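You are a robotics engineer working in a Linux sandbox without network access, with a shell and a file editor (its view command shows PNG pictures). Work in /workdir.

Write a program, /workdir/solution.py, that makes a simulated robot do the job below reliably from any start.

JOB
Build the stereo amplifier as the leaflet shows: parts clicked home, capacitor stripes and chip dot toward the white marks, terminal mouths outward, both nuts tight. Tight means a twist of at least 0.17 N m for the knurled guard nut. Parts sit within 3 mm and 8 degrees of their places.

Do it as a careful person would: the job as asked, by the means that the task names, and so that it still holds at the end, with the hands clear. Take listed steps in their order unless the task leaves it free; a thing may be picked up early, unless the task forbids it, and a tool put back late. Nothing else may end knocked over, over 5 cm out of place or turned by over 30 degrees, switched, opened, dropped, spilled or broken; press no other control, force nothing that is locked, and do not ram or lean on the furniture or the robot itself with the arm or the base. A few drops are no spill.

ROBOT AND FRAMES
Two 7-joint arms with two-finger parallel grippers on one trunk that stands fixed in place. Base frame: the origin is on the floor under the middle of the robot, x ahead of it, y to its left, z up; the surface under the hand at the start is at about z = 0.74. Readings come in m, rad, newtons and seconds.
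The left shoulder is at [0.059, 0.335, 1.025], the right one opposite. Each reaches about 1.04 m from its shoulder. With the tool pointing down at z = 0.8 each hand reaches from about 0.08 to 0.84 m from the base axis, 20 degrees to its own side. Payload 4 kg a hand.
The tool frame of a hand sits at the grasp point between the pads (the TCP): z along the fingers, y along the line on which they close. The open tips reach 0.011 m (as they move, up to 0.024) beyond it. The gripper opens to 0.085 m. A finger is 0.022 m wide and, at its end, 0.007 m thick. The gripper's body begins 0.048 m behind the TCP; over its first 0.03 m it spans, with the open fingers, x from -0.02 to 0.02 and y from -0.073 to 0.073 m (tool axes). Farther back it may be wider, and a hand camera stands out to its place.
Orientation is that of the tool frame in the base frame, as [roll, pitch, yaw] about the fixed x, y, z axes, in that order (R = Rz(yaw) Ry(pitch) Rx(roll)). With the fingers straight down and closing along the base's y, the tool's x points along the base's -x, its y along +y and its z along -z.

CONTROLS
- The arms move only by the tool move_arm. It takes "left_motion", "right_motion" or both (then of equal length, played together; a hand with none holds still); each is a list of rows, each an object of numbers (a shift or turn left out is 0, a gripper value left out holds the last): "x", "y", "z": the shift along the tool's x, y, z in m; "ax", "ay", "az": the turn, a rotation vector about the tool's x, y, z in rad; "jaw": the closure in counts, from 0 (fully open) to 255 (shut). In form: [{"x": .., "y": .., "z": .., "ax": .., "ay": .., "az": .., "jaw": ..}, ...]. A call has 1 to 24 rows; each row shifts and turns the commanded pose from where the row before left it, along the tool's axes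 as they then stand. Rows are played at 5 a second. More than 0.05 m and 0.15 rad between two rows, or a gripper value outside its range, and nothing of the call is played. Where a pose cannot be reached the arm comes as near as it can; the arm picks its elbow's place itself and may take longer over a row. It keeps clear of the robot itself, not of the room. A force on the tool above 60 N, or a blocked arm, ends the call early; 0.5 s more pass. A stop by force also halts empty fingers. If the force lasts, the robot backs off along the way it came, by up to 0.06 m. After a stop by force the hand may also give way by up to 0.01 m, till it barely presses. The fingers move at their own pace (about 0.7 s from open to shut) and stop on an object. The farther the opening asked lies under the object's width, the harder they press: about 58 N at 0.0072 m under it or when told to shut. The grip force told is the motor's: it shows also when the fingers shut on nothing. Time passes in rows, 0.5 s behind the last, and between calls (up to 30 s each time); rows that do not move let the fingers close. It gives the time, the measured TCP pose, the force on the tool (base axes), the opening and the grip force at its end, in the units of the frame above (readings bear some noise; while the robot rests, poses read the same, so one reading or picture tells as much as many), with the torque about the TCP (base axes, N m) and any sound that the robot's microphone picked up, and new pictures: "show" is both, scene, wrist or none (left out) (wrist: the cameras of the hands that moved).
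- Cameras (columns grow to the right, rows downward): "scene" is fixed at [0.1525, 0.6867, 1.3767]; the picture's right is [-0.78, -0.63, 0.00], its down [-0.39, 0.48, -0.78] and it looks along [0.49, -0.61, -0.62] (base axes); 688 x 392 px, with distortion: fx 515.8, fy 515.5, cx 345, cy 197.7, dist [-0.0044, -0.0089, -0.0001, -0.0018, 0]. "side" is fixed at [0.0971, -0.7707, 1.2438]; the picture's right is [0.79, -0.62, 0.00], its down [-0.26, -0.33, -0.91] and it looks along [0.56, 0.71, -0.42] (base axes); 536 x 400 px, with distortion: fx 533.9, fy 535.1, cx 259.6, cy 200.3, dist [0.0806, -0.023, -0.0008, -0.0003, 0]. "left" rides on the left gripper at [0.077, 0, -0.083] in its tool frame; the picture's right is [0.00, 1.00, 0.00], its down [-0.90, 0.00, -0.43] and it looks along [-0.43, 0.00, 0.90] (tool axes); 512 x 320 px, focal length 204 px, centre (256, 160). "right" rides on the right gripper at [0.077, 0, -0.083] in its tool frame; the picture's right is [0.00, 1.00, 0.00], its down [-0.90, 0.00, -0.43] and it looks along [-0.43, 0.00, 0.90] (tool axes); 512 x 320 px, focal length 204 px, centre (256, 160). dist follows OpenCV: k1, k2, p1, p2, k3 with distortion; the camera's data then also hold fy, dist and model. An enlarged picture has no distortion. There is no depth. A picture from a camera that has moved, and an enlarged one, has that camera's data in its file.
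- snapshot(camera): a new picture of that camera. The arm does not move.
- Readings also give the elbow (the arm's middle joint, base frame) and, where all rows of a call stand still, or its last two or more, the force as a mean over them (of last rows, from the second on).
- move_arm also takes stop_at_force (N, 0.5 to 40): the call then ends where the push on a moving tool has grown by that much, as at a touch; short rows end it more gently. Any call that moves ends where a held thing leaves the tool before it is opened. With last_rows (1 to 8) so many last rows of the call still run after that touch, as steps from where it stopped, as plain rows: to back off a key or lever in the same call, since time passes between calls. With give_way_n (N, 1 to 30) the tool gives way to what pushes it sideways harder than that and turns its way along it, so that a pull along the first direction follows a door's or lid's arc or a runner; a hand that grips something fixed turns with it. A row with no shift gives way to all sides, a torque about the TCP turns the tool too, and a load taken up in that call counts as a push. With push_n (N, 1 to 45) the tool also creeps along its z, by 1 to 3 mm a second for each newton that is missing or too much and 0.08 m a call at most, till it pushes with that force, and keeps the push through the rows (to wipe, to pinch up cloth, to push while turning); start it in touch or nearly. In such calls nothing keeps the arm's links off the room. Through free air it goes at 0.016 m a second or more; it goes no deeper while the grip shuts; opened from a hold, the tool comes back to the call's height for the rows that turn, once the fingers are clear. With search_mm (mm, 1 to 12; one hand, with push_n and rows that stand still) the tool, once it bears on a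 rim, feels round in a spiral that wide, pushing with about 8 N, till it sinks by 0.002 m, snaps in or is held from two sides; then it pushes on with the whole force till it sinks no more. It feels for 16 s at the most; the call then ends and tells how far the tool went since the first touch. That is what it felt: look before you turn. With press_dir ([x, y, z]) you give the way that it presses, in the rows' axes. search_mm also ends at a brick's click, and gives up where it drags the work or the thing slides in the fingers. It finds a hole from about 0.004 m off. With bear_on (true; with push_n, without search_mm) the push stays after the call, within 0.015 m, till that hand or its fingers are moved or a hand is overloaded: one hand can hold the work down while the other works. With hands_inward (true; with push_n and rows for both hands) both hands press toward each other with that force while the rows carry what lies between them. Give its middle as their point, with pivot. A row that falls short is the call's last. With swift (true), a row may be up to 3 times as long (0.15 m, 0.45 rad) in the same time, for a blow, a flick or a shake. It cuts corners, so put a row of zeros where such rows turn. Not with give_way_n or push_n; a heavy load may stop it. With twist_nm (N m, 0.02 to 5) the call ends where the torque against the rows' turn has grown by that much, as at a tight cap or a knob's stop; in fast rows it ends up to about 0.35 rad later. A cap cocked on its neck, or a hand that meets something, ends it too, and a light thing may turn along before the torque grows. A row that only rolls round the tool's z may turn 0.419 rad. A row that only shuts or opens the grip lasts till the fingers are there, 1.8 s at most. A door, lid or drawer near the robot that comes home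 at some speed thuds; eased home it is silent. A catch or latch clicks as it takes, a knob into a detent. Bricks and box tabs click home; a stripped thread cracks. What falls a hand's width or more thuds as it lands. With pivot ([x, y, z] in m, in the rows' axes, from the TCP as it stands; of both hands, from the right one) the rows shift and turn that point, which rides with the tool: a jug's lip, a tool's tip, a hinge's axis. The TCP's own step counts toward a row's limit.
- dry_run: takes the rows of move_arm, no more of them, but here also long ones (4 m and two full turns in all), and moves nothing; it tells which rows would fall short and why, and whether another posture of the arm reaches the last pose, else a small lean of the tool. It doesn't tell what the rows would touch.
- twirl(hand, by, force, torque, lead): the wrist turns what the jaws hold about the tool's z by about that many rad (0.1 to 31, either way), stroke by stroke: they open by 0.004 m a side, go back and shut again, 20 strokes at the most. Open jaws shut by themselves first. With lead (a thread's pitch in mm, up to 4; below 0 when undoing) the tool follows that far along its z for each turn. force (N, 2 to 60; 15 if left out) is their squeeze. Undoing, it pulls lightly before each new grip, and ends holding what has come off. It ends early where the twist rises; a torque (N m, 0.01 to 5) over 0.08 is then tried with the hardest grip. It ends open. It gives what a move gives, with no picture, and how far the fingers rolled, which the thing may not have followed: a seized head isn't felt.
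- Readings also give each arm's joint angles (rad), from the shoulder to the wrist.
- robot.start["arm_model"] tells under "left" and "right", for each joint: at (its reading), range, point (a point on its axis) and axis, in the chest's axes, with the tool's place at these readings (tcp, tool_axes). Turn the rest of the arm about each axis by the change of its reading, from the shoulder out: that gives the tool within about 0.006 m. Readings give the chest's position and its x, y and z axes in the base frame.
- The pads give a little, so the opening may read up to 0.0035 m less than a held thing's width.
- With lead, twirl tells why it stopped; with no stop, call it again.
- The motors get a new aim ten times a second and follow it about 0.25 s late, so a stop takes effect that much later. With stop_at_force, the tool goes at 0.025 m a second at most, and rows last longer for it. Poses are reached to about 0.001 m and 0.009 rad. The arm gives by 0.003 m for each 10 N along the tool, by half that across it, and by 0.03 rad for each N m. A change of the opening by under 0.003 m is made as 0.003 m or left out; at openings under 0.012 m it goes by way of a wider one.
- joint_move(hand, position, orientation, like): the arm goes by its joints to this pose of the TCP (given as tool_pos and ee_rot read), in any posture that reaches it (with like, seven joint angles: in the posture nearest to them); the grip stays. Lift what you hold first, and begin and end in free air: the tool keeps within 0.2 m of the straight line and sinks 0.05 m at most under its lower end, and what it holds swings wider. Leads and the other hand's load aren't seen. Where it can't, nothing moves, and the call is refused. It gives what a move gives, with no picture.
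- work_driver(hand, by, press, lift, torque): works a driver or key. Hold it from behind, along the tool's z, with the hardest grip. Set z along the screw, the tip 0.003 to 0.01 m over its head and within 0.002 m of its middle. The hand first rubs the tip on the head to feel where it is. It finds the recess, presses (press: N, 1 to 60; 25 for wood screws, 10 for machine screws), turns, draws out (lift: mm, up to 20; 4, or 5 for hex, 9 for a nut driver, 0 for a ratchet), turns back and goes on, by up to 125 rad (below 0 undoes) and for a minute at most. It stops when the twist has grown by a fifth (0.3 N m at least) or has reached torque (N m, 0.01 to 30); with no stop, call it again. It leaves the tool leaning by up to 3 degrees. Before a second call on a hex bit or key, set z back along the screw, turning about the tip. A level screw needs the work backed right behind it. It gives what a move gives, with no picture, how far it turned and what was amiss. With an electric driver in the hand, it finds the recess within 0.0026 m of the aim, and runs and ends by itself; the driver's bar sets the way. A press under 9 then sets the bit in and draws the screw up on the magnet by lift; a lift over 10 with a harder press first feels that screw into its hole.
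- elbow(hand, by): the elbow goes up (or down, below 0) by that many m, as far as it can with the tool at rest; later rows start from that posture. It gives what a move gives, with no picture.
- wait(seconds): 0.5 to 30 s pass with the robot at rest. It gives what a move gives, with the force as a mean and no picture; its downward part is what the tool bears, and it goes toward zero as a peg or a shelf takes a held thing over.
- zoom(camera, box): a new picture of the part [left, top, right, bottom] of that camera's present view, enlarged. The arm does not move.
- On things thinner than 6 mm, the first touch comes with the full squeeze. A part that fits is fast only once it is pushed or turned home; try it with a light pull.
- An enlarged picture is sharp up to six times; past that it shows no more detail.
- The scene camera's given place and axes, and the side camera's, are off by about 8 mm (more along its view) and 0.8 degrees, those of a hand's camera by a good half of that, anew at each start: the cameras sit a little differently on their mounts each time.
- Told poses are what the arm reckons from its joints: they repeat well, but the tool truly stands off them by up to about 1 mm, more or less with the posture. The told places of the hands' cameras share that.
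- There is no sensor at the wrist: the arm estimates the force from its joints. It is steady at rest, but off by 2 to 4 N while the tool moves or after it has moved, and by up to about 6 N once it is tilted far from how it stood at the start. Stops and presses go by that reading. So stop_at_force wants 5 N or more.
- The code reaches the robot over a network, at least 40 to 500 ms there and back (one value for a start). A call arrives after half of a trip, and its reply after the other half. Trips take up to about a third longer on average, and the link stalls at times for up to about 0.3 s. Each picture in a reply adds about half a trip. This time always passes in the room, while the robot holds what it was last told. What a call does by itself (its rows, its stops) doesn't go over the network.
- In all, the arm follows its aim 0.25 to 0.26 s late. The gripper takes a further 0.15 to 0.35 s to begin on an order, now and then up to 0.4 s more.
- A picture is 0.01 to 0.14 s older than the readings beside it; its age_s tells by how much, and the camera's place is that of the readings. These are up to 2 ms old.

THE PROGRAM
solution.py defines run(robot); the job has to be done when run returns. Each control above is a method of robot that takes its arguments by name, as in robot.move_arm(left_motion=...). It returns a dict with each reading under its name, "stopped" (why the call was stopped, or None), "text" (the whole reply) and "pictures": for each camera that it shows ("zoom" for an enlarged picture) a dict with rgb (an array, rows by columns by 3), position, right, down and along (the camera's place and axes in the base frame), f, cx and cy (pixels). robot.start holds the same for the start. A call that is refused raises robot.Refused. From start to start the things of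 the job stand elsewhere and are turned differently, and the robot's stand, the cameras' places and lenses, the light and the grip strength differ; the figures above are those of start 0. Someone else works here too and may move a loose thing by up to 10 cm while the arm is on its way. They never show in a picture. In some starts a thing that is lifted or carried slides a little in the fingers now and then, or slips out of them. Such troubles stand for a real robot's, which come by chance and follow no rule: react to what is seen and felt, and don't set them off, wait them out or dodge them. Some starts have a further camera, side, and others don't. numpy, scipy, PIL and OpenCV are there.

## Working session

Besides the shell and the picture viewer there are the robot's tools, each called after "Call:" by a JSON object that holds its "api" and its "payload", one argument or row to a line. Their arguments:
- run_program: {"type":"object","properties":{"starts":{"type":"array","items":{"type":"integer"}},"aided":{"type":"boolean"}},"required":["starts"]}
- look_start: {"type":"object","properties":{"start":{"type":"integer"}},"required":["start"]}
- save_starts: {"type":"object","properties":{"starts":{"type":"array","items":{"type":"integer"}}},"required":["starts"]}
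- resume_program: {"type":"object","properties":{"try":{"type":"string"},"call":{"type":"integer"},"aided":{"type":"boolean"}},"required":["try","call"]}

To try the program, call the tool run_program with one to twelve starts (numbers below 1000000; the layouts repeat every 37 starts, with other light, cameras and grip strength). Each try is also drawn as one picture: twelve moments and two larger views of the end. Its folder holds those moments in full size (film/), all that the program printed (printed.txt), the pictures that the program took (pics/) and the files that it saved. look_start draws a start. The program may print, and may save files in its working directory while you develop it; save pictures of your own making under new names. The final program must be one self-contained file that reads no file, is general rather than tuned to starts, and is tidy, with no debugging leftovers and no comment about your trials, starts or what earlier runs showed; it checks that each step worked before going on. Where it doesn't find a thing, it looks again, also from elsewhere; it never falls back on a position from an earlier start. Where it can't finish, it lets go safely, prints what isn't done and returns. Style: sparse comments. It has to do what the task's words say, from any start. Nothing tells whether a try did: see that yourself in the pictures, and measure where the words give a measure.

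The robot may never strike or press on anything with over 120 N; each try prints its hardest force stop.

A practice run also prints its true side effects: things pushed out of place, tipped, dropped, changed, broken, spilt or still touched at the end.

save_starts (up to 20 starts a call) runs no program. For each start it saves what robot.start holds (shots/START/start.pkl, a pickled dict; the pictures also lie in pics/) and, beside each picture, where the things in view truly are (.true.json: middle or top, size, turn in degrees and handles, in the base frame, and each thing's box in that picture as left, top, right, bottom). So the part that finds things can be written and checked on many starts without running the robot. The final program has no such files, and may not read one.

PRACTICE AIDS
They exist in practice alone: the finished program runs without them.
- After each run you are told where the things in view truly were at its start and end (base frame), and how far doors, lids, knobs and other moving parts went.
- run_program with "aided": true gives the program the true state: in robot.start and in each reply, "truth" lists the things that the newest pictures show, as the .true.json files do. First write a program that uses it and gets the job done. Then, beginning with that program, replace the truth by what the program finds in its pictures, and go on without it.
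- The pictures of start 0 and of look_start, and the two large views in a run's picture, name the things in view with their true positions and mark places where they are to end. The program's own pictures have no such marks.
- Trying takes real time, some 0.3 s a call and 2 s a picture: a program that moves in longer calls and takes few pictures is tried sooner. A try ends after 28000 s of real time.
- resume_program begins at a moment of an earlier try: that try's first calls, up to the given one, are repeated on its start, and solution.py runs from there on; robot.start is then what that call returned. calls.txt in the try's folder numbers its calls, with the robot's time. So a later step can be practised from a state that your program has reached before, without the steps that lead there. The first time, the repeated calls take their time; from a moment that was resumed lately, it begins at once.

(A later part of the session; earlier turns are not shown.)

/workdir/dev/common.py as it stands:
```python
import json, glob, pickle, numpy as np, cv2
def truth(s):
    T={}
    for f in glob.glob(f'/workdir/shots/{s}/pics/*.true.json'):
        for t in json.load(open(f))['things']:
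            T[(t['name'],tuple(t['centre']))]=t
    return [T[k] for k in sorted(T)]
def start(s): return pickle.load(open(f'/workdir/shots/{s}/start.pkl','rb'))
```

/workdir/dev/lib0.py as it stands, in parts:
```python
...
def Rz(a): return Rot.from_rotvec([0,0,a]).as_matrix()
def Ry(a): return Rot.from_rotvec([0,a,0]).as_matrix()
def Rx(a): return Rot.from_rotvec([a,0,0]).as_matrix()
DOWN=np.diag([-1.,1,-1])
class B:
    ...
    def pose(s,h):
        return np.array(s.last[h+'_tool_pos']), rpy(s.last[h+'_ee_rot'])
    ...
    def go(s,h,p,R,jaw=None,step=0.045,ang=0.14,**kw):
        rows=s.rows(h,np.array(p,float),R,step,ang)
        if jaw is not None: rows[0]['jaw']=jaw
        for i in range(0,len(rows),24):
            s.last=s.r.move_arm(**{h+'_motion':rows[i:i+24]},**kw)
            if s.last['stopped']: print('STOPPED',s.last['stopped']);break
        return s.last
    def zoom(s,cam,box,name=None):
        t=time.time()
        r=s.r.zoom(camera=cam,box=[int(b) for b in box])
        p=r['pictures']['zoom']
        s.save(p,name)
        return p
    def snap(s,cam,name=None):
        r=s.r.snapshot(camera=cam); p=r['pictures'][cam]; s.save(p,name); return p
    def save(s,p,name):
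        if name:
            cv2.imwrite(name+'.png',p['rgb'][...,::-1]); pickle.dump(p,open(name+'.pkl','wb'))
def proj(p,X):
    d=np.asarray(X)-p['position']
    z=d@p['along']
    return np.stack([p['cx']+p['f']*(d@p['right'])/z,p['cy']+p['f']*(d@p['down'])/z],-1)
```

View /tmp/m0.png

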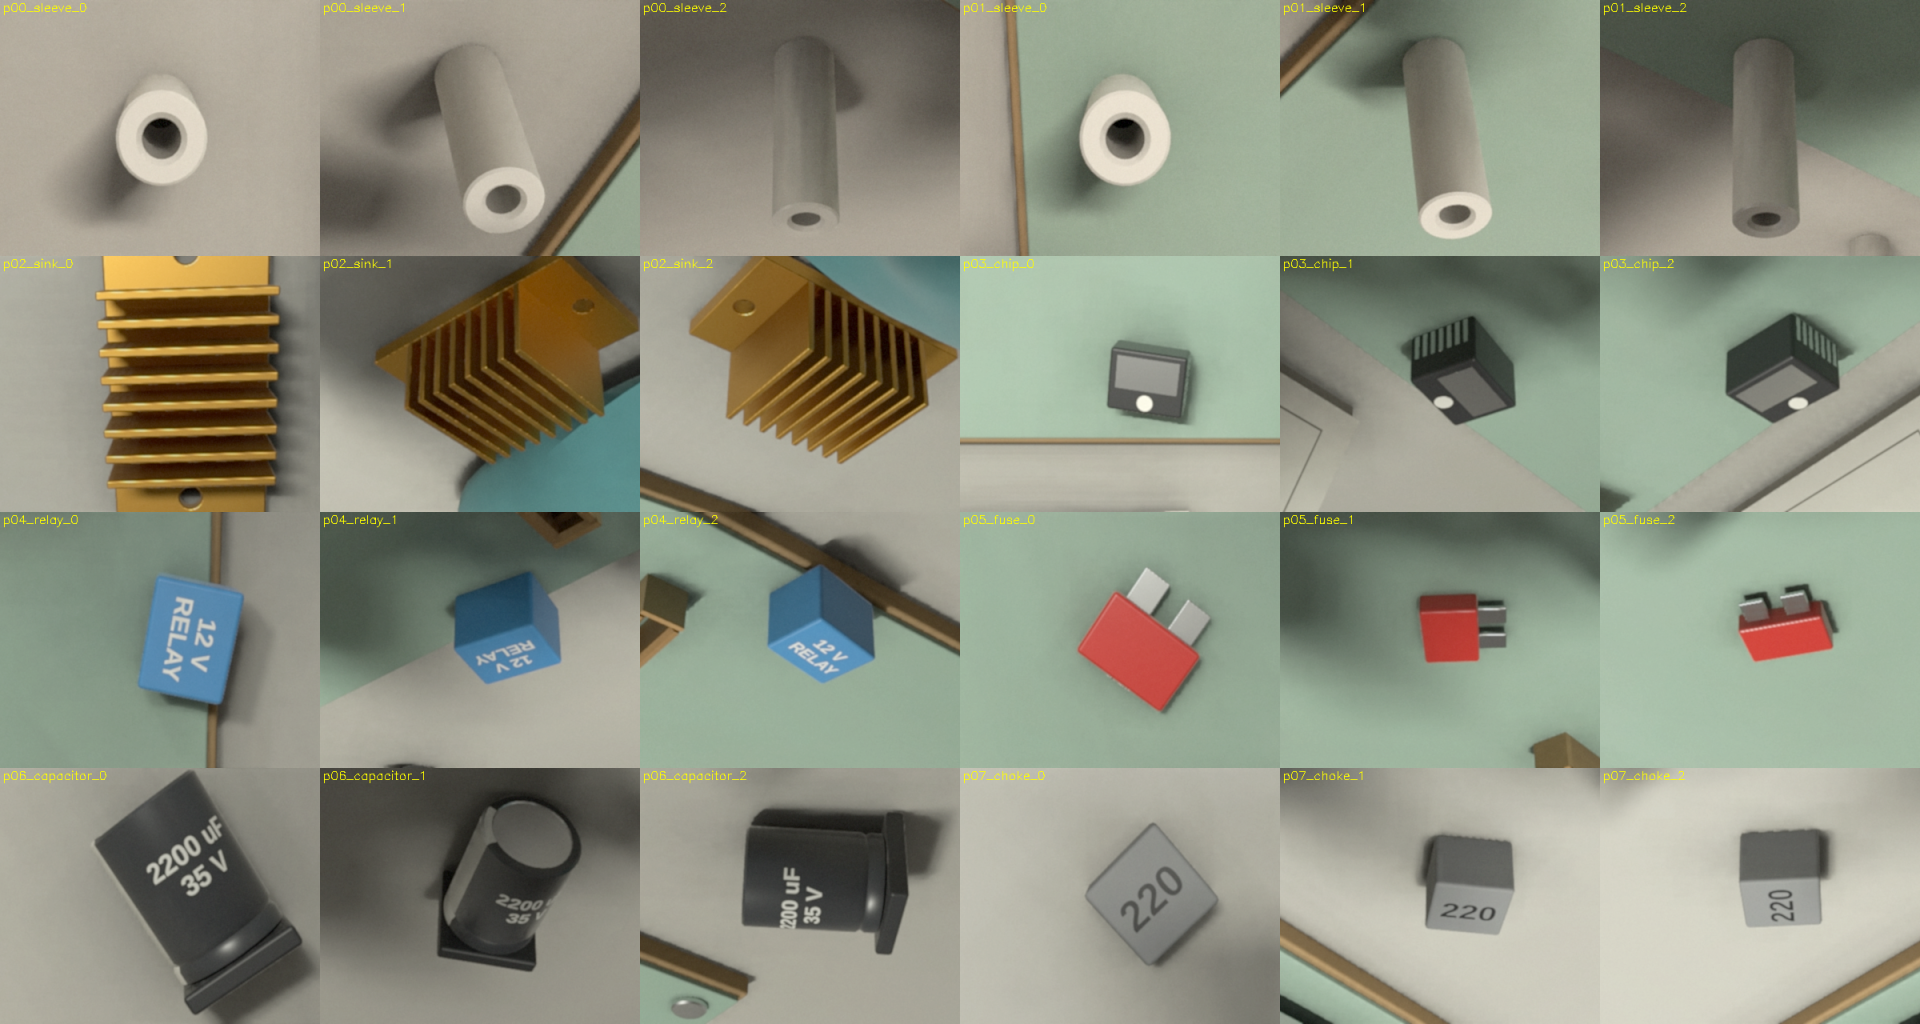

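View /tmp/m1.png

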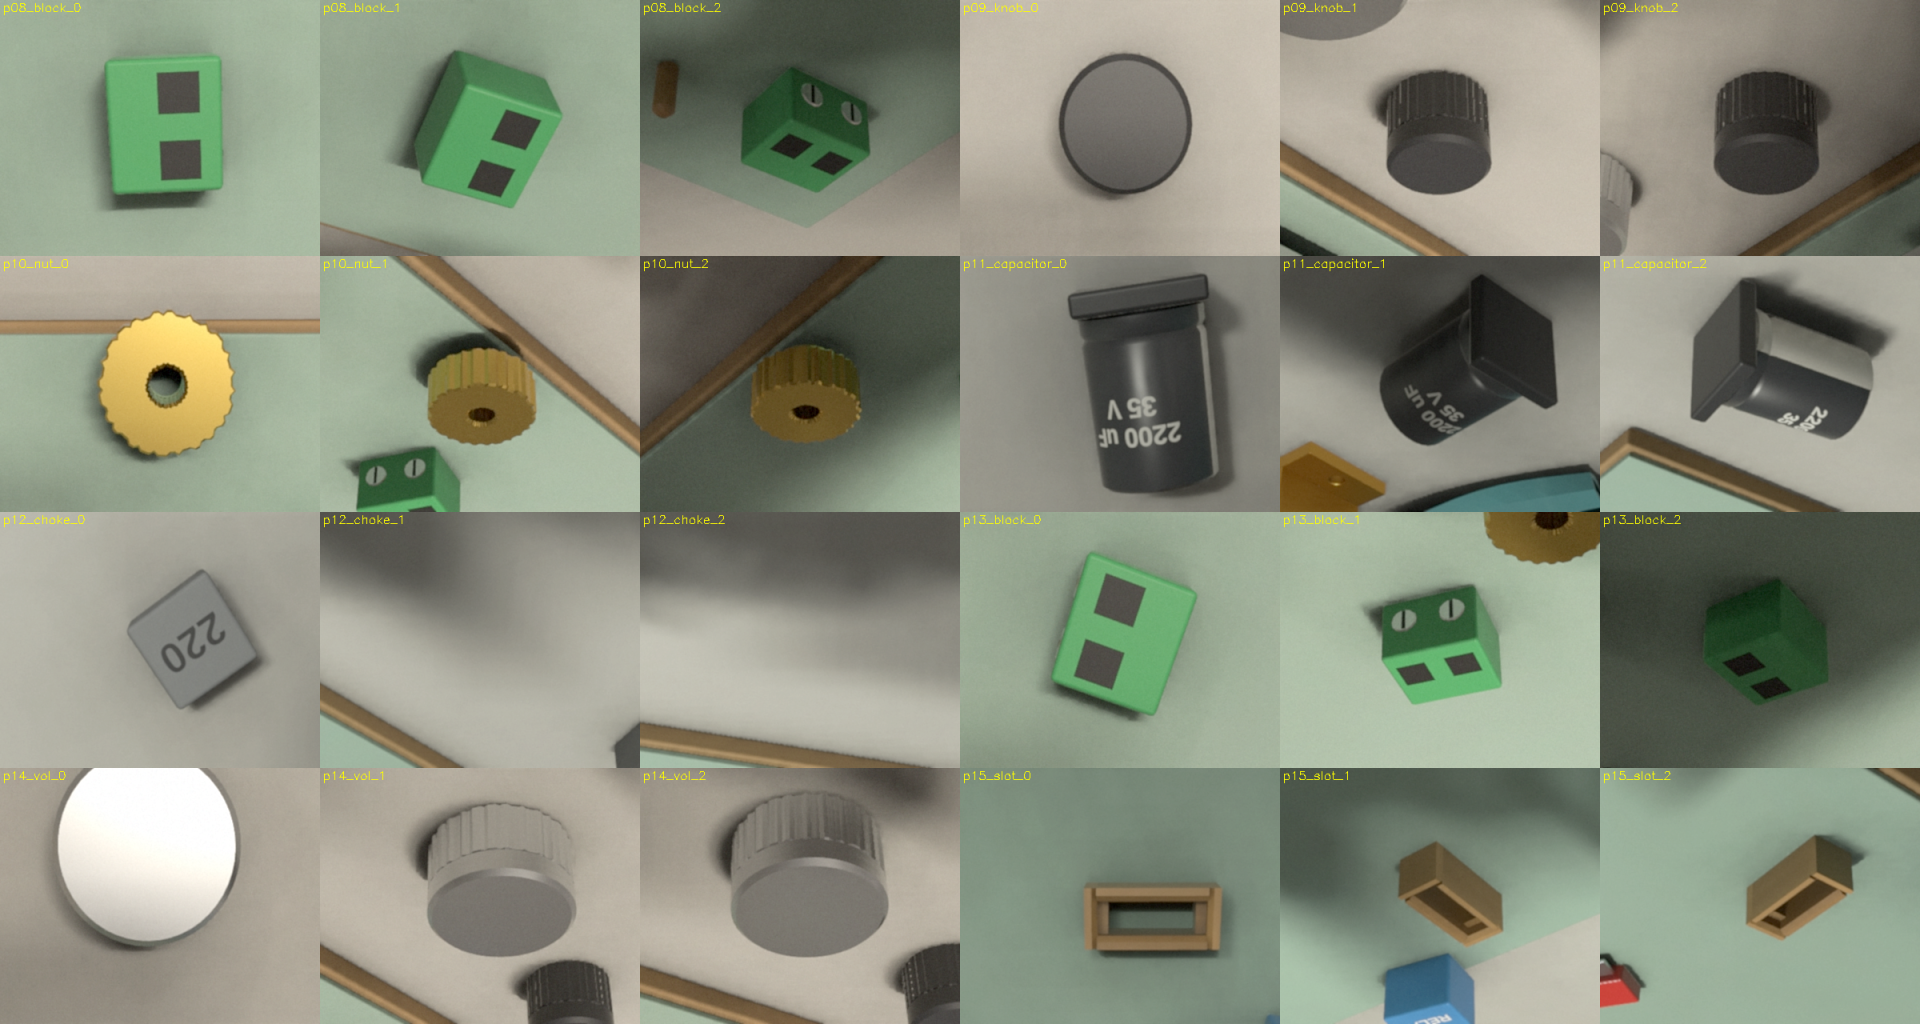

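```bash
cd /workdir
cat dev/lib0.py > solution.py; cat >> solution.py <<'EOF'
def run(robot):
    t0=time.time()
    b=B(robot)
    c=np.array([t['centre'] for t in robot.start['truth'] if 'chassis' in t['name']][0]); c[2]=0.76; c[1]-=0.045
    log=[]
    def shot(h,name,pt=None,half=128):
        p=b.snap(h) if False else None
        P,R=b.pose(h)
        cam=dict(position=P+R@np.array([0.077,0,-0.083]),right=R@np.array([0,1,0.]),down=R@np.array([-0.9028,0,-0.43]),along=R@np.array([-0.43,0,0.9028]),f=203.7,cx=256,cy=160)
        u,v=proj(cam,pt)
        hh=half*0.625
        u=np.clip(u,half,512-half); v=np.clip(v,hh,320-hh)
        r=robot.zoom(camera=h,box=[int(u-half),int(v-hh),int(u-half)+2*half,int(v-hh)+int(2*hh)])
        p=r['pictures']['zoom']; p['last']={k:v for k,v in b.last.items() if k not in('pictures','truth')}
        if name=='cal_right_0': print(r.keys(), r['text'])
        b.save(p,name)
    for h,o in (('right','left'),('left','right')):
        b.go(o,[0.40,0.42 if o=='left' else -0.42,1.0],DOWN)
        s=1 if h=='right' else -1
        views=[(0,0,0.13,0),(0,0,0.2,0),(0,0.35,0.13,0),(-0.8,0,0.13,0),(-1.57,0,0.13,0),(-1.57,0.4,0.13,0),(-2.3,0.0,0.13,0),(0.6,0.3,0.13,0),(0,-0.3,0.16,0)]
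        for k,(yaw,tilt,d,_) in enumerate(views):
            R=Rz(yaw)@Ry(-tilt)@DOWN
            b.go(h,c-R@np.array([0.02,0,d]),R)
            b.last=robot.wait(seconds=0.5)
            print(h,k,b.last[h+'_tool_pos'],b.last[h+'_joint angles'],b.last['stopped'])
            shot(h,f'cal_{h}_{k}',c,160)
            if h=='right' and k in(0,2,4,5):
                for i,(dx,dy) in enumerate([(0.05,0.06),(0.05,-0.06),(0,0.06),(0,-0.06),(-0.05,0.06),(-0.05,-0.06),(0.05,0)]):
                    shot(h,f'det_{k}_{i}',c+[dx,dy,0.005],56)
        b.go(h,[0.40,-s*0.1,0.88],DOWN)
        for j in (0,100,170,210,255):
            b.last=robot.move_arm(**{h+'_motion':[dict(jaw=j)]})
            print(j,b.last[h+'_gripper_width'],b.last[h+'_grasp_force'])
            P,R=b.pose(h)
            shot(h,f'fin_{h}_{j}',P+R@[0,0,0.012],128 if j<150 else 64)
        b.last=robot.move_arm(**{h+'_motion':[dict(jaw=0)]})
        b.go(h,[0.40,-s*0.42,1.0],DOWN)
    # look at the right gripper with the left camera
    b.go('right',[0.5,-0.05,0.95],DOWN)
    tgt=np.array([0.5,-0.05,1.02])
    Rl=Rx(-1.15)@Rz(-1.5708)@DOWN
    A=np.array([-0.43,0,0.9028])
    r=b.go('left',tgt-Rl@(np.array([0.077,0,-0.083])+0.33*A),Rl)
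    print(r['text'])
    for k,(yaw,j) in enumerate([(0,0),(-1.5708,0),(-1.5708,200),(-3.14,200)]):
        b.go('right',[0.5,-0.05,0.95],Rz(yaw)@DOWN,jaw=j)
        b.last=robot.wait(seconds=1)
        shot('left',f'grip_{k}',tgt,160)
    print(robot.dry_run(right_motion=[dict(x=0.0,y=0.0,z=0.1),dict(x=0.6),dict(az=1.0)]))
    print(robot.dry_run(right_motion=[dict(az=-1.0)]))
    print('real',time.time()-t0)
EOF
```

```text
(no output)
```

Call:
{"api": "run_program", "payload": {
  "starts": [8,10],
  "aided": true
}}

```text
start 8: the program ran to its end; ended at 121 s after 126 calls; force stops 0; side effects: none; picture: runs/005_start8/film.png
truly, at the start (base frame, m): amplifier chassis middle [0.571, 0.05, 0.787], turned -90.0 degrees; spacer sleeve middle [0.546, -0.356, 0.761], turned -56.0 degrees; spacer sleeve middle [0.39, -0.288, 0.761], turned -36.0 degrees; heat sink middle [0.74, 0.444, 0.751], turned -19.0 degrees; guard plate middle [0.706, 0.05, 0.762], turned -90.0 degrees; amplifier chip middle [0.583, 0.392, 0.754], turned 24.0 degrees; relay middle [0.576, 0.295, 0.756], turned -30.0 degrees; blade fuse middle [0.66, 0.382, 0.751], turned -131.0 degrees; smoothing capacitor middle [0.66, 0.3, 0.759], turned 144.0 degrees; output choke middle [0.508, 0.464, 0.747], turned -160.0 degrees; terminal block middle [0.7, -0.097, 0.755], turned 43.0 degrees; small tone knob middle [0.484, -0.234, 0.756], turned 144.0 degrees; knurled guard nut middle [0.536, -0.177, 0.754], turned 13.0 degrees; smoothing capacitor middle [0.654, 0.458, 0.751], turned 110.0 degrees; output choke middle [0.419, 0.276, 0.747], turned 83.0 degrees; terminal block middle [0.753, -0.094, 0.751], turned 0.0 degrees
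truly, at the end (base frame, m): amplifier chassis middle [0.571, 0.05, 0.787], turned -90.0 degrees; spacer sleeve middle [0.546, -0.356, 0.761], turned -56.0 degrees; spacer sleeve middle [0.39, -0.288, 0.761], turned -36.0 degrees; heat sink middle [0.74, 0.444, 0.751], turned -19.0 degrees; guard plate middle [0.706, 0.05, 0.762], turned -90.0 degrees; amplifier chip middle [0.583, 0.392, 0.754], turned 24.0 degrees; relay middle [0.576, 0.295, 0.756], turned -30.0 degrees; blade fuse middle [0.66, 0.382, 0.751], turned -131.0 degrees; smoothing capacitor middle [0.66, 0.3, 0.759], turned 144.0 degrees; output choke middle [0.508, 0.464, 0.747], turned -160.0 degrees; terminal block middle [0.7, -0.097, 0.755], turned 43.0 degrees; small tone knob middle [0.484, -0.234, 0.756], turned 144.0 degrees; knurled guard nut middle [0.536, -0.177, 0.754], turned 13.0 degrees; smoothing capacitor middle [0.654, 0.458, 0.751], turned 110.0 degrees; output choke middle [0.419, 0.276, 0.747], turned 83.0 degrees; terminal block middle [0.753, -0.094, 0.751], turned 0.0 degrees
ot_top_z': [0.74, 0.763]}], 'pictures': {}}
{'stopped': None, 'text': 'every row is in reach', 'every row is in reach': '', 'truth': [{'name': 'amplifier chassis', 'centre': [0.571, 0.05, 0.787], 'size': [0.318, 0.16, 0.079], 'yaw': -90.0, 'tilt': 0, 'foot_top_z': [0.748, 0.827]}, {'name': 'spacer sleeve', 'centre': [0.546, -0.356, 0.761], 'size': [0.013, 0.013, 0.042], 'yaw': -56.0, 'tilt': 0, 'foot_top_z': [0.74, 0.782]}, {'name': 'spacer sleeve', 'centre': [0.39, -0.288, 0.761], 'size': [0.013, 0.013, 0.042], 'yaw': -36.0, 'tilt': 0, 'foot_top_z': [0.74, 0.782]}, {'name': 'heat sink', 'centre': [0.74, 0.444, 0.751], 'size': [0.054, 0.03, 0.022], 'yaw': -19.0, 'tilt': 0, 'foot_top_z': [0.74, 0.762]}, {'name':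 'guard plate', 'centre': [0.706, 0.05, 0.762], 'size': [0.218, 0.046, 0.005], 'yaw': -90.0, 'tilt': 0, 'foot_top_z': [0.76, 0.765]}, {'name': 'amplifier chip', 'centre': [0.583, 0.392, 0.754], 'size': [0.02, 0.016, 0.012], 'yaw': 24.0, 'tilt': 0, 'foot_top_z': [0.748, 0.76]}, {'name': 'relay', 'centre': [0.576, 0.295, 0.756], 'size': [0.019, 0.016, 0.016], 'yaw': -30.0, 'tilt': 0, 'foot_top_z': [0.748, 0.763]}, {'name': 'blade fuse', 'centre': [0.66, 0.382, 0.751], 'size': [0.019, 0.005, 0.019], 'yaw': -131.0, 'tilt': 90, 'foot_top_z': [0.748, 0.753]}, {'name': 'smoothing capacitor', 'centre': [0.66, 0.3, 0.759], 'size': [0.023, 0.023, 0.034], 'yaw': 144.0, 'tilt': 91, 'foot_top_z': [0.747, 0.771]}, {'name': 'output choke', 'centre': [0.508, 0.464, 0.747], 'size': [0.017, 0.017, 0.014], 'yaw': -160.0, 'tilt': 0, 'foot_top_z': [0.74, 0.754]}, {'name': 'terminal block', 'centre': [0.7, -0.097, 0.755], 'size': [0.014, 0.02, 0.018], 'yaw': 43.0, 'tilt': 90, 'foot_top_z': [0.748, 0.762]}, {'name': 'small tone knob', 'centre': [0.484, -0.234, 0.756], 'size': [0.021, 0.021, 0.017], 'yaw': 144.0, 'tilt': 0, 'foot_top_z': [0.748, 0.765]}, {'name': 'knurled guard nut', 'centre': [0.536, -0.177, 0.754], 'size': [0.022, 0.022, 0.013], 'yaw': 13.0, 'tilt': 0, 'foot_top_z': [0.748, 0.761]}, {'name': 'smoothing capacitor', 'centre': [0.654, 0.458, 0.751], 'size': [0.023, 0.023, 0.034], 'yaw': 110.0, 'tilt': 91, 'foot_top_z': [0.739, 0.763]}, {'name': 'output choke', 'centre': [0.419, 0.276, 0.747], 'size': [0.017, 0.017, 0.014], 'yaw': 83.0, 'tilt': 0, 'foot_top_z': [0.74, 0.754]}, {'name': 'terminal block', 'centre': [0.753, -0.094, 0.751], 'size': [0.014, 0.02, 0.018], 'yaw': 0.0, 'tilt': 90, 'foot_top_z': [0.74, 0.763]}], 'pictures': {}}
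real 128.2550230026245

start 10: the program ran to its end; ended at 132 s after 126 calls; force stops 0; side effects: none; picture: runs/005_start10/film.png
truly, at the start (base frame, m): amplifier chassis middle [0.571, 0.05, 0.787], turned -90.0 degrees; spacer sleeve middle [0.7, -0.107, 0.769], turned -92.0 degrees; spacer sleeve middle [0.64, -0.297, 0.769], turned -34.0 degrees; heat sink middle [0.834, 0.308, 0.751], turned 145.0 degrees; guard plate middle [0.706, 0.05, 0.762], turned -90.0 degrees; amplifier chip middle [0.569, 0.364, 0.754], turned -134.0 degrees; relay middle [0.515, 0.378, 0.756], turned 101.0 degrees; blade fuse middle [0.764, 0.097, 0.743], turned -87.0 degrees; smoothing capacitor middle [0.804, 0.381, 0.751], turned 74.0 degrees; output choke middle [0.614, 0.475, 0.747], turned -82.0 degrees; terminal block middle [0.677, -0.336, 0.747], turned -100.0 degrees; small tone knob middle [0.738, -0.3, 0.756], turned 24.0 degrees; knurled guard nut middle [0.713, -0.38, 0.746], turned 165.0 degrees; smoothing capacitor middle [0.731, 0.402, 0.759], turned 68.0 degrees; output choke middle [0.406, 0.353, 0.747], turned 109.0 degrees; terminal block middle [0.556, -0.139, 0.755], turned 149.0 degrees
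truly, at the end (base frame, m): amplifier chassis middle [0.571, 0.05, 0.787], turned -90.0 degrees; spacer sleeve middle [0.7, -0.107, 0.769], turned -92.0 degrees; spacer sleeve middle [0.64, -0.297, 0.769], turned -34.0 degrees; heat sink middle [0.834, 0.308, 0.751], turned 145.0 degrees; guard plate middle [0.706, 0.05, 0.762], turned -90.0 degrees; amplifier chip middle [0.569, 0.364, 0.754], turned -134.0 degrees; relay middle [0.515, 0.378, 0.756], turned 101.0 degrees; blade fuse middle [0.764, 0.097, 0.743], turned -87.0 degrees; smoothing capacitor middle [0.804, 0.381, 0.751], turned 74.0 degrees; output choke middle [0.614, 0.475, 0.747], turned -82.0 degrees; terminal block middle [0.677, -0.336, 0.747], turned -100.0 degrees; small tone knob middle [0.738, -0.3, 0.756], turned 24.0 degrees; knurled guard nut middle [0.713, -0.38, 0.746], turned 165.0 degrees; smoothing capacitor middle [0.731, 0.402, 0.759], turned 68.0 degrees; output choke middle [0.406, 0.353, 0.747], turned 109.0 degrees; terminal block middle [0.556, -0.139, 0.755], turned 149.0 degrees
top_z': [0.748, 0.762]}], 'pictures': {}}
{'stopped': None, 'text': 'every row is in reach', 'every row is in reach': '', 'truth': [{'name': 'amplifier chassis', 'centre': [0.571, 0.05, 0.787], 'size': [0.318, 0.16, 0.079], 'yaw': -90.0, 'tilt': 0, 'foot_top_z': [0.748, 0.827]}, {'name': 'spacer sleeve', 'centre': [0.7, -0.107, 0.769], 'size': [0.013, 0.013, 0.042], 'yaw': -92.0, 'tilt': 0, 'foot_top_z': [0.748, 0.79]}, {'name': 'spacer sleeve', 'centre': [0.64, -0.297, 0.769], 'size': [0.013, 0.013, 0.042], 'yaw': -34.0, 'tilt': 0, 'foot_top_z': [0.748, 0.79]}, {'name': 'heat sink', 'centre': [0.834, 0.308, 0.751], 'size': [0.054, 0.03, 0.022], 'yaw': 145.0, 'tilt': 0, 'foot_top_z': [0.74, 0.762]},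 {'name': 'guard plate', 'centre': [0.706, 0.05, 0.762], 'size': [0.218, 0.046, 0.005], 'yaw': -90.0, 'tilt': 0, 'foot_top_z': [0.76, 0.765]}, {'name': 'amplifier chip', 'centre': [0.569, 0.364, 0.754], 'size': [0.02, 0.016, 0.012], 'yaw': -134.0, 'tilt': 0, 'foot_top_z': [0.748, 0.76]}, {'name': 'relay', 'centre': [0.515, 0.378, 0.756], 'size': [0.019, 0.016, 0.016], 'yaw': 101.0, 'tilt': 0, 'foot_top_z': [0.748, 0.763]}, {'name': 'blade fuse', 'centre': [0.764, 0.097, 0.743], 'size': [0.019, 0.005, 0.019], 'yaw': -87.0, 'tilt': 90, 'foot_top_z': [0.74, 0.745]}, {'name': 'smoothing capacitor', 'centre': [0.804, 0.381, 0.751], 'size': [0.023, 0.023, 0.034], 'yaw': 74.0, 'tilt': 91, 'foot_top_z': [0.739, 0.763]}, {'name': 'output choke', 'centre': [0.614, 0.475, 0.747], 'size': [0.017, 0.017, 0.014], 'yaw': -82.0, 'tilt': 0, 'foot_top_z': [0.74, 0.754]}, {'name': 'terminal block', 'centre': [0.677, -0.336, 0.747], 'size': [0.014, 0.02, 0.018], 'yaw': -100.0, 'tilt': 90, 'foot_top_z': [0.74, 0.754]}, {'name': 'small tone knob', 'centre': [0.738, -0.3, 0.756], 'size': [0.021, 0.021, 0.017], 'yaw': 24.0, 'tilt': 0, 'foot_top_z': [0.748, 0.765]}, {'name': 'knurled guard nut', 'centre': [0.713, -0.38, 0.746], 'size': [0.022, 0.022, 0.013], 'yaw': 165.0, 'tilt': 0, 'foot_top_z': [0.74, 0.753]}, {'name': 'smoothing capacitor', 'centre': [0.731, 0.402, 0.759], 'size': [0.023, 0.023, 0.034], 'yaw': 68.0, 'tilt': 91, 'foot_top_z': [0.747, 0.771]}, {'name': 'output choke', 'centre': [0.406, 0.353, 0.747], 'size': [0.017, 0.017, 0.014], 'yaw': 109.0, 'tilt': 0, 'foot_top_z': [0.74, 0.754]}, {'name': 'terminal block', 'centre': [0.556, -0.139, 0.755], 'size': [0.014, 0.02, 0.018], 'yaw': 149.0, 'tilt': 90, 'foot_top_z': [0.748, 0.762]}], 'pictures': {}}
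real 140.359277009964
```

```bash
cd /workdir; ls runs; d=$(ls -d runs/* | tail -1); cat $d/printed.txt | cut -c1-700 | grep -v -e force -e torque -e chest
```

```text
003_start0
004_start0
005_start10
005_start8
right 0 [0.5907, 0.0048, 0.8898] [0.297, 0.986, -0.702, 0.96, 0.581, 1.361, 2.276] None
dict_keys(['stopped', 'text', '1.60 times; it has an f, cx and cy of its own', 'truth', 'pictures']) 1.60 times; it has an f, cx and cy of its own
right 1 [0.5913, 0.0052, 0.96] [0.326, 0.937, -0.71, 0.81, 0.553, 1.538, 2.325] None
right 2 [0.5456, 0.005, 0.8894] [0.36, 0.731, -0.614, 1.532, 0.859, 0.906, 1.813] None
right 3 [0.5846, -0.009, 0.89] [0.314, 0.925, -0.567, 1.031, 0.466, 1.3, 1.531] None
right 4 [0.5711, -0.0149, 0.8893] [0.372, 0.86, -0.398, 1.105, 0.319, 1.236, 0.824] None
right 5 [0.5714, 0.0371, 0.888] [0.721, 1.206, -0.216, 0.382, 0.48, 1.843, 0.801] None
right 6 [0.5572, -0.0103, 0.8903] [0.445, 0.812, -0.258, 1.164, 0.204, 1.187, 0.145] None
right 7 [0.5552, -0.0062, 0.8899] [0.068, 0.815, -0.906, 1.541, 0.876, 0.88, 2.51] None
right 8 [0.625, 0.0029, 0.9045] [0.471, 1.318, -0.763, 0.047, 0.637, 1.97, 2.688] None
0 0.0852 0.1
100 0.0525 0.1
170 0.0285 0.1
210 0.0153 0.0
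255 0.0 45.6
left 0 [0.5911, 0.0052, 0.8891] [0.264, 0.988, -0.747, 0.986, 0.62, 1.363, 2.26] None
left 1 [0.5911, 0.005, 0.9597] [0.29, 0.934, -0.757, 0.845, 0.586, 1.529, 2.311] None
left 2 [0.5455, 0.0051, 0.889] [0.34, 0.717, -0.613, 1.559, 0.862, 0.888, 1.815] None
left 3 [0.584, -0.0098, 0.8899] [0.257, 1.031, -0.885, 0.97, 0.744, 1.414, 2.985] None
left 4 [0.5802, -0.0116, 0.89] [0.173, 1.342, -1.677, 0.983, 1.438, 1.784, 3.058] None
left 5 [0.5797, -0.0063, 0.8894] [0.169, 1.463, -1.95, 1.033, 1.667, 1.922, 3.065] None
left 6 [0.5796, -0.0063, 0.8893] [0.169, 1.463, -1.95, 1.033, 1.667, 1.922, 3.065] None
left 7 [0.555, -0.0056, 0.8903] [0.218, 1.225, -1.478, 1.255, 1.485, 1.73, 1.107] None
left 8 [0.6255, 0.0039, 0.904] [0.478, 1.339, -1.497, 0.024, 1.374, 1.993, 2.515] None
0 0.0852 0.0
100 0.0525 0.0
170 0.0285 0.0
210 0.0153 0.0
255 0.0 45.3
time_s: 105.5
left_tool_pos: [0.4833, 0.2092, 1.0424]
left_ee_rot: [-2.925, 0.995, 1.971]
left_gripper_width: 0.0852
left_joint angles: [-0.354, 1.89, -3.047, 1.854, 1.415, 2.049, 3.061]
left_elbow: [0.429, 0.486, 0.893]
left hand out of reach, approached as far as the arm can: row 13 (row 13: joint 3, 6, 7 at its end (1 is at the shoulder); short by 0.018 m and 0.122 rad)
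right_tool_pos: [0.5015, -0.0497, 0.9502]
right_ee_rot: [3.136, 0.002, 3.135]
right_gripper_width: 0.0849
right_joint angles: [0.059, 0.784, -0.99, 1.353, 0.649, 1.339, 2.082]
right_elbow: [0.3529, -0.3212, 1.327]
left joints allow a turn about the tool's z of: [0.0, -6.283]
{'stopped': None, 'text': 'right hand would fall short: row 2, 3 (row 2: joint 4 at its end (1 is at the shoulder); short by 0.371 m and 0.0 rad; no clear posture reaches the last pose from here)', 'right hand would fall short': 'row 2, 3 (row 2: joint 4 at its end (1 is at the shoulder); short by 0.371 m and 0.0 rad; no clear posture reaches the last pose from here)', 'truth': [{'name': 'amplifier chassis', 'centre': [0.571, 0.05, 0.787], 'size': [0.318, 0.16, 0.079], 'yaw': -90.0, 'tilt': 0, 'foot_top_z': [0.748, 0.827]}, {'name': 'spacer sleeve', 'centre': [0.546, -0.356, 0.761], 'size': [0.013, 0.013, 0.042], 'yaw': -56.0, 'tilt': 0, 'foot_top_z': [0.74, 0.782]}, {'name': 'spacer sleeve'
{'stopped': None, 'text': 'every row is in reach', 'every row is in reach': '', 'truth': [{'name': 'amplifier chassis', 'centre': [0.571, 0.05, 0.787], 'size': [0.318, 0.16, 0.079], 'yaw': -90.0, 'tilt': 0, 'foot_top_z': [0.748, 0.827]}, {'name': 'spacer sleeve', 'centre': [0.546, -0.356, 0.761], 'size': [0.013, 0.013, 0.042], 'yaw': -56.0, 'tilt': 0, 'foot_top_z': [0.74, 0.782]}, {'name': 'spacer sleeve', 'centre': [0.39, -0.288, 0.761], 'size': [0.013, 0.013, 0.042], 'yaw': -36.0, 'tilt': 0, 'foot_top_z': [0.74, 0.782]}, {'name': 'heat sink', 'centre': [0.74, 0.444, 0.751], 'size': [0.054, 0.03, 0.022], 'yaw': -19.0, 'tilt': 0, 'foot_top_z': [0.74, 0.762]}, {'name': 'guard plate', 'centre'
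real 128.2550230026245
```

```bash
cd /workdir; cat > dev/mont.py <<'EOF'
import cv2,numpy as np,glob,sys,os
def mont(F,out,cols=4,w=480,gamma=0.75,rot=False,names=None):
    ims=[]
    for k,f in enumerate(F):
        i=cv2.imread(f) if isinstance(f,str) else f
        if rot: i=cv2.rotate(i,cv2.ROTATE_180)
        i=(255*(i/255.)**gamma).astype(np.uint8)
        h=int(w*i.shape[0]/i.shape[1]) if not ims else ims[0].shape[0]
        i=cv2.resize(i,(w,h),interpolation=cv2.INTER_AREA if w<i.shape[1] else cv2.INTER_CUBIC)
        n=os.path.basename(f)[:-4] if isinstance(f,str) else (names[k] if names else '')
        cv2.putText(i,n,(3,13),0,0.45,(0,255,255),1); ims.append(i)
    while len(ims)%cols: ims.append(ims[0]*0)
    cv2.imwrite(out,np.vstack([np.hstack(ims[i:i+cols]) for i in range(0,len(ims),cols)]))
if __name__=='__main__':
    mont(sys.argv[3:],'/tmp/a.png',int(sys.argv[1]),int(sys.argv[2]))
EOF
cd runs/005_start10; python3 ../../dev/mont.py 3 600 grip_*.png fin_right_0.png fin_right_170.png fin_right_255.png cal_right_2.png cal_right_5.png; cp /tmp/a.png /tmp/b.png;  python3 ../../dev/mont.py 3 600 det_2_[0-6].png det_5_[0-4].png
```

```text
(no output)
```

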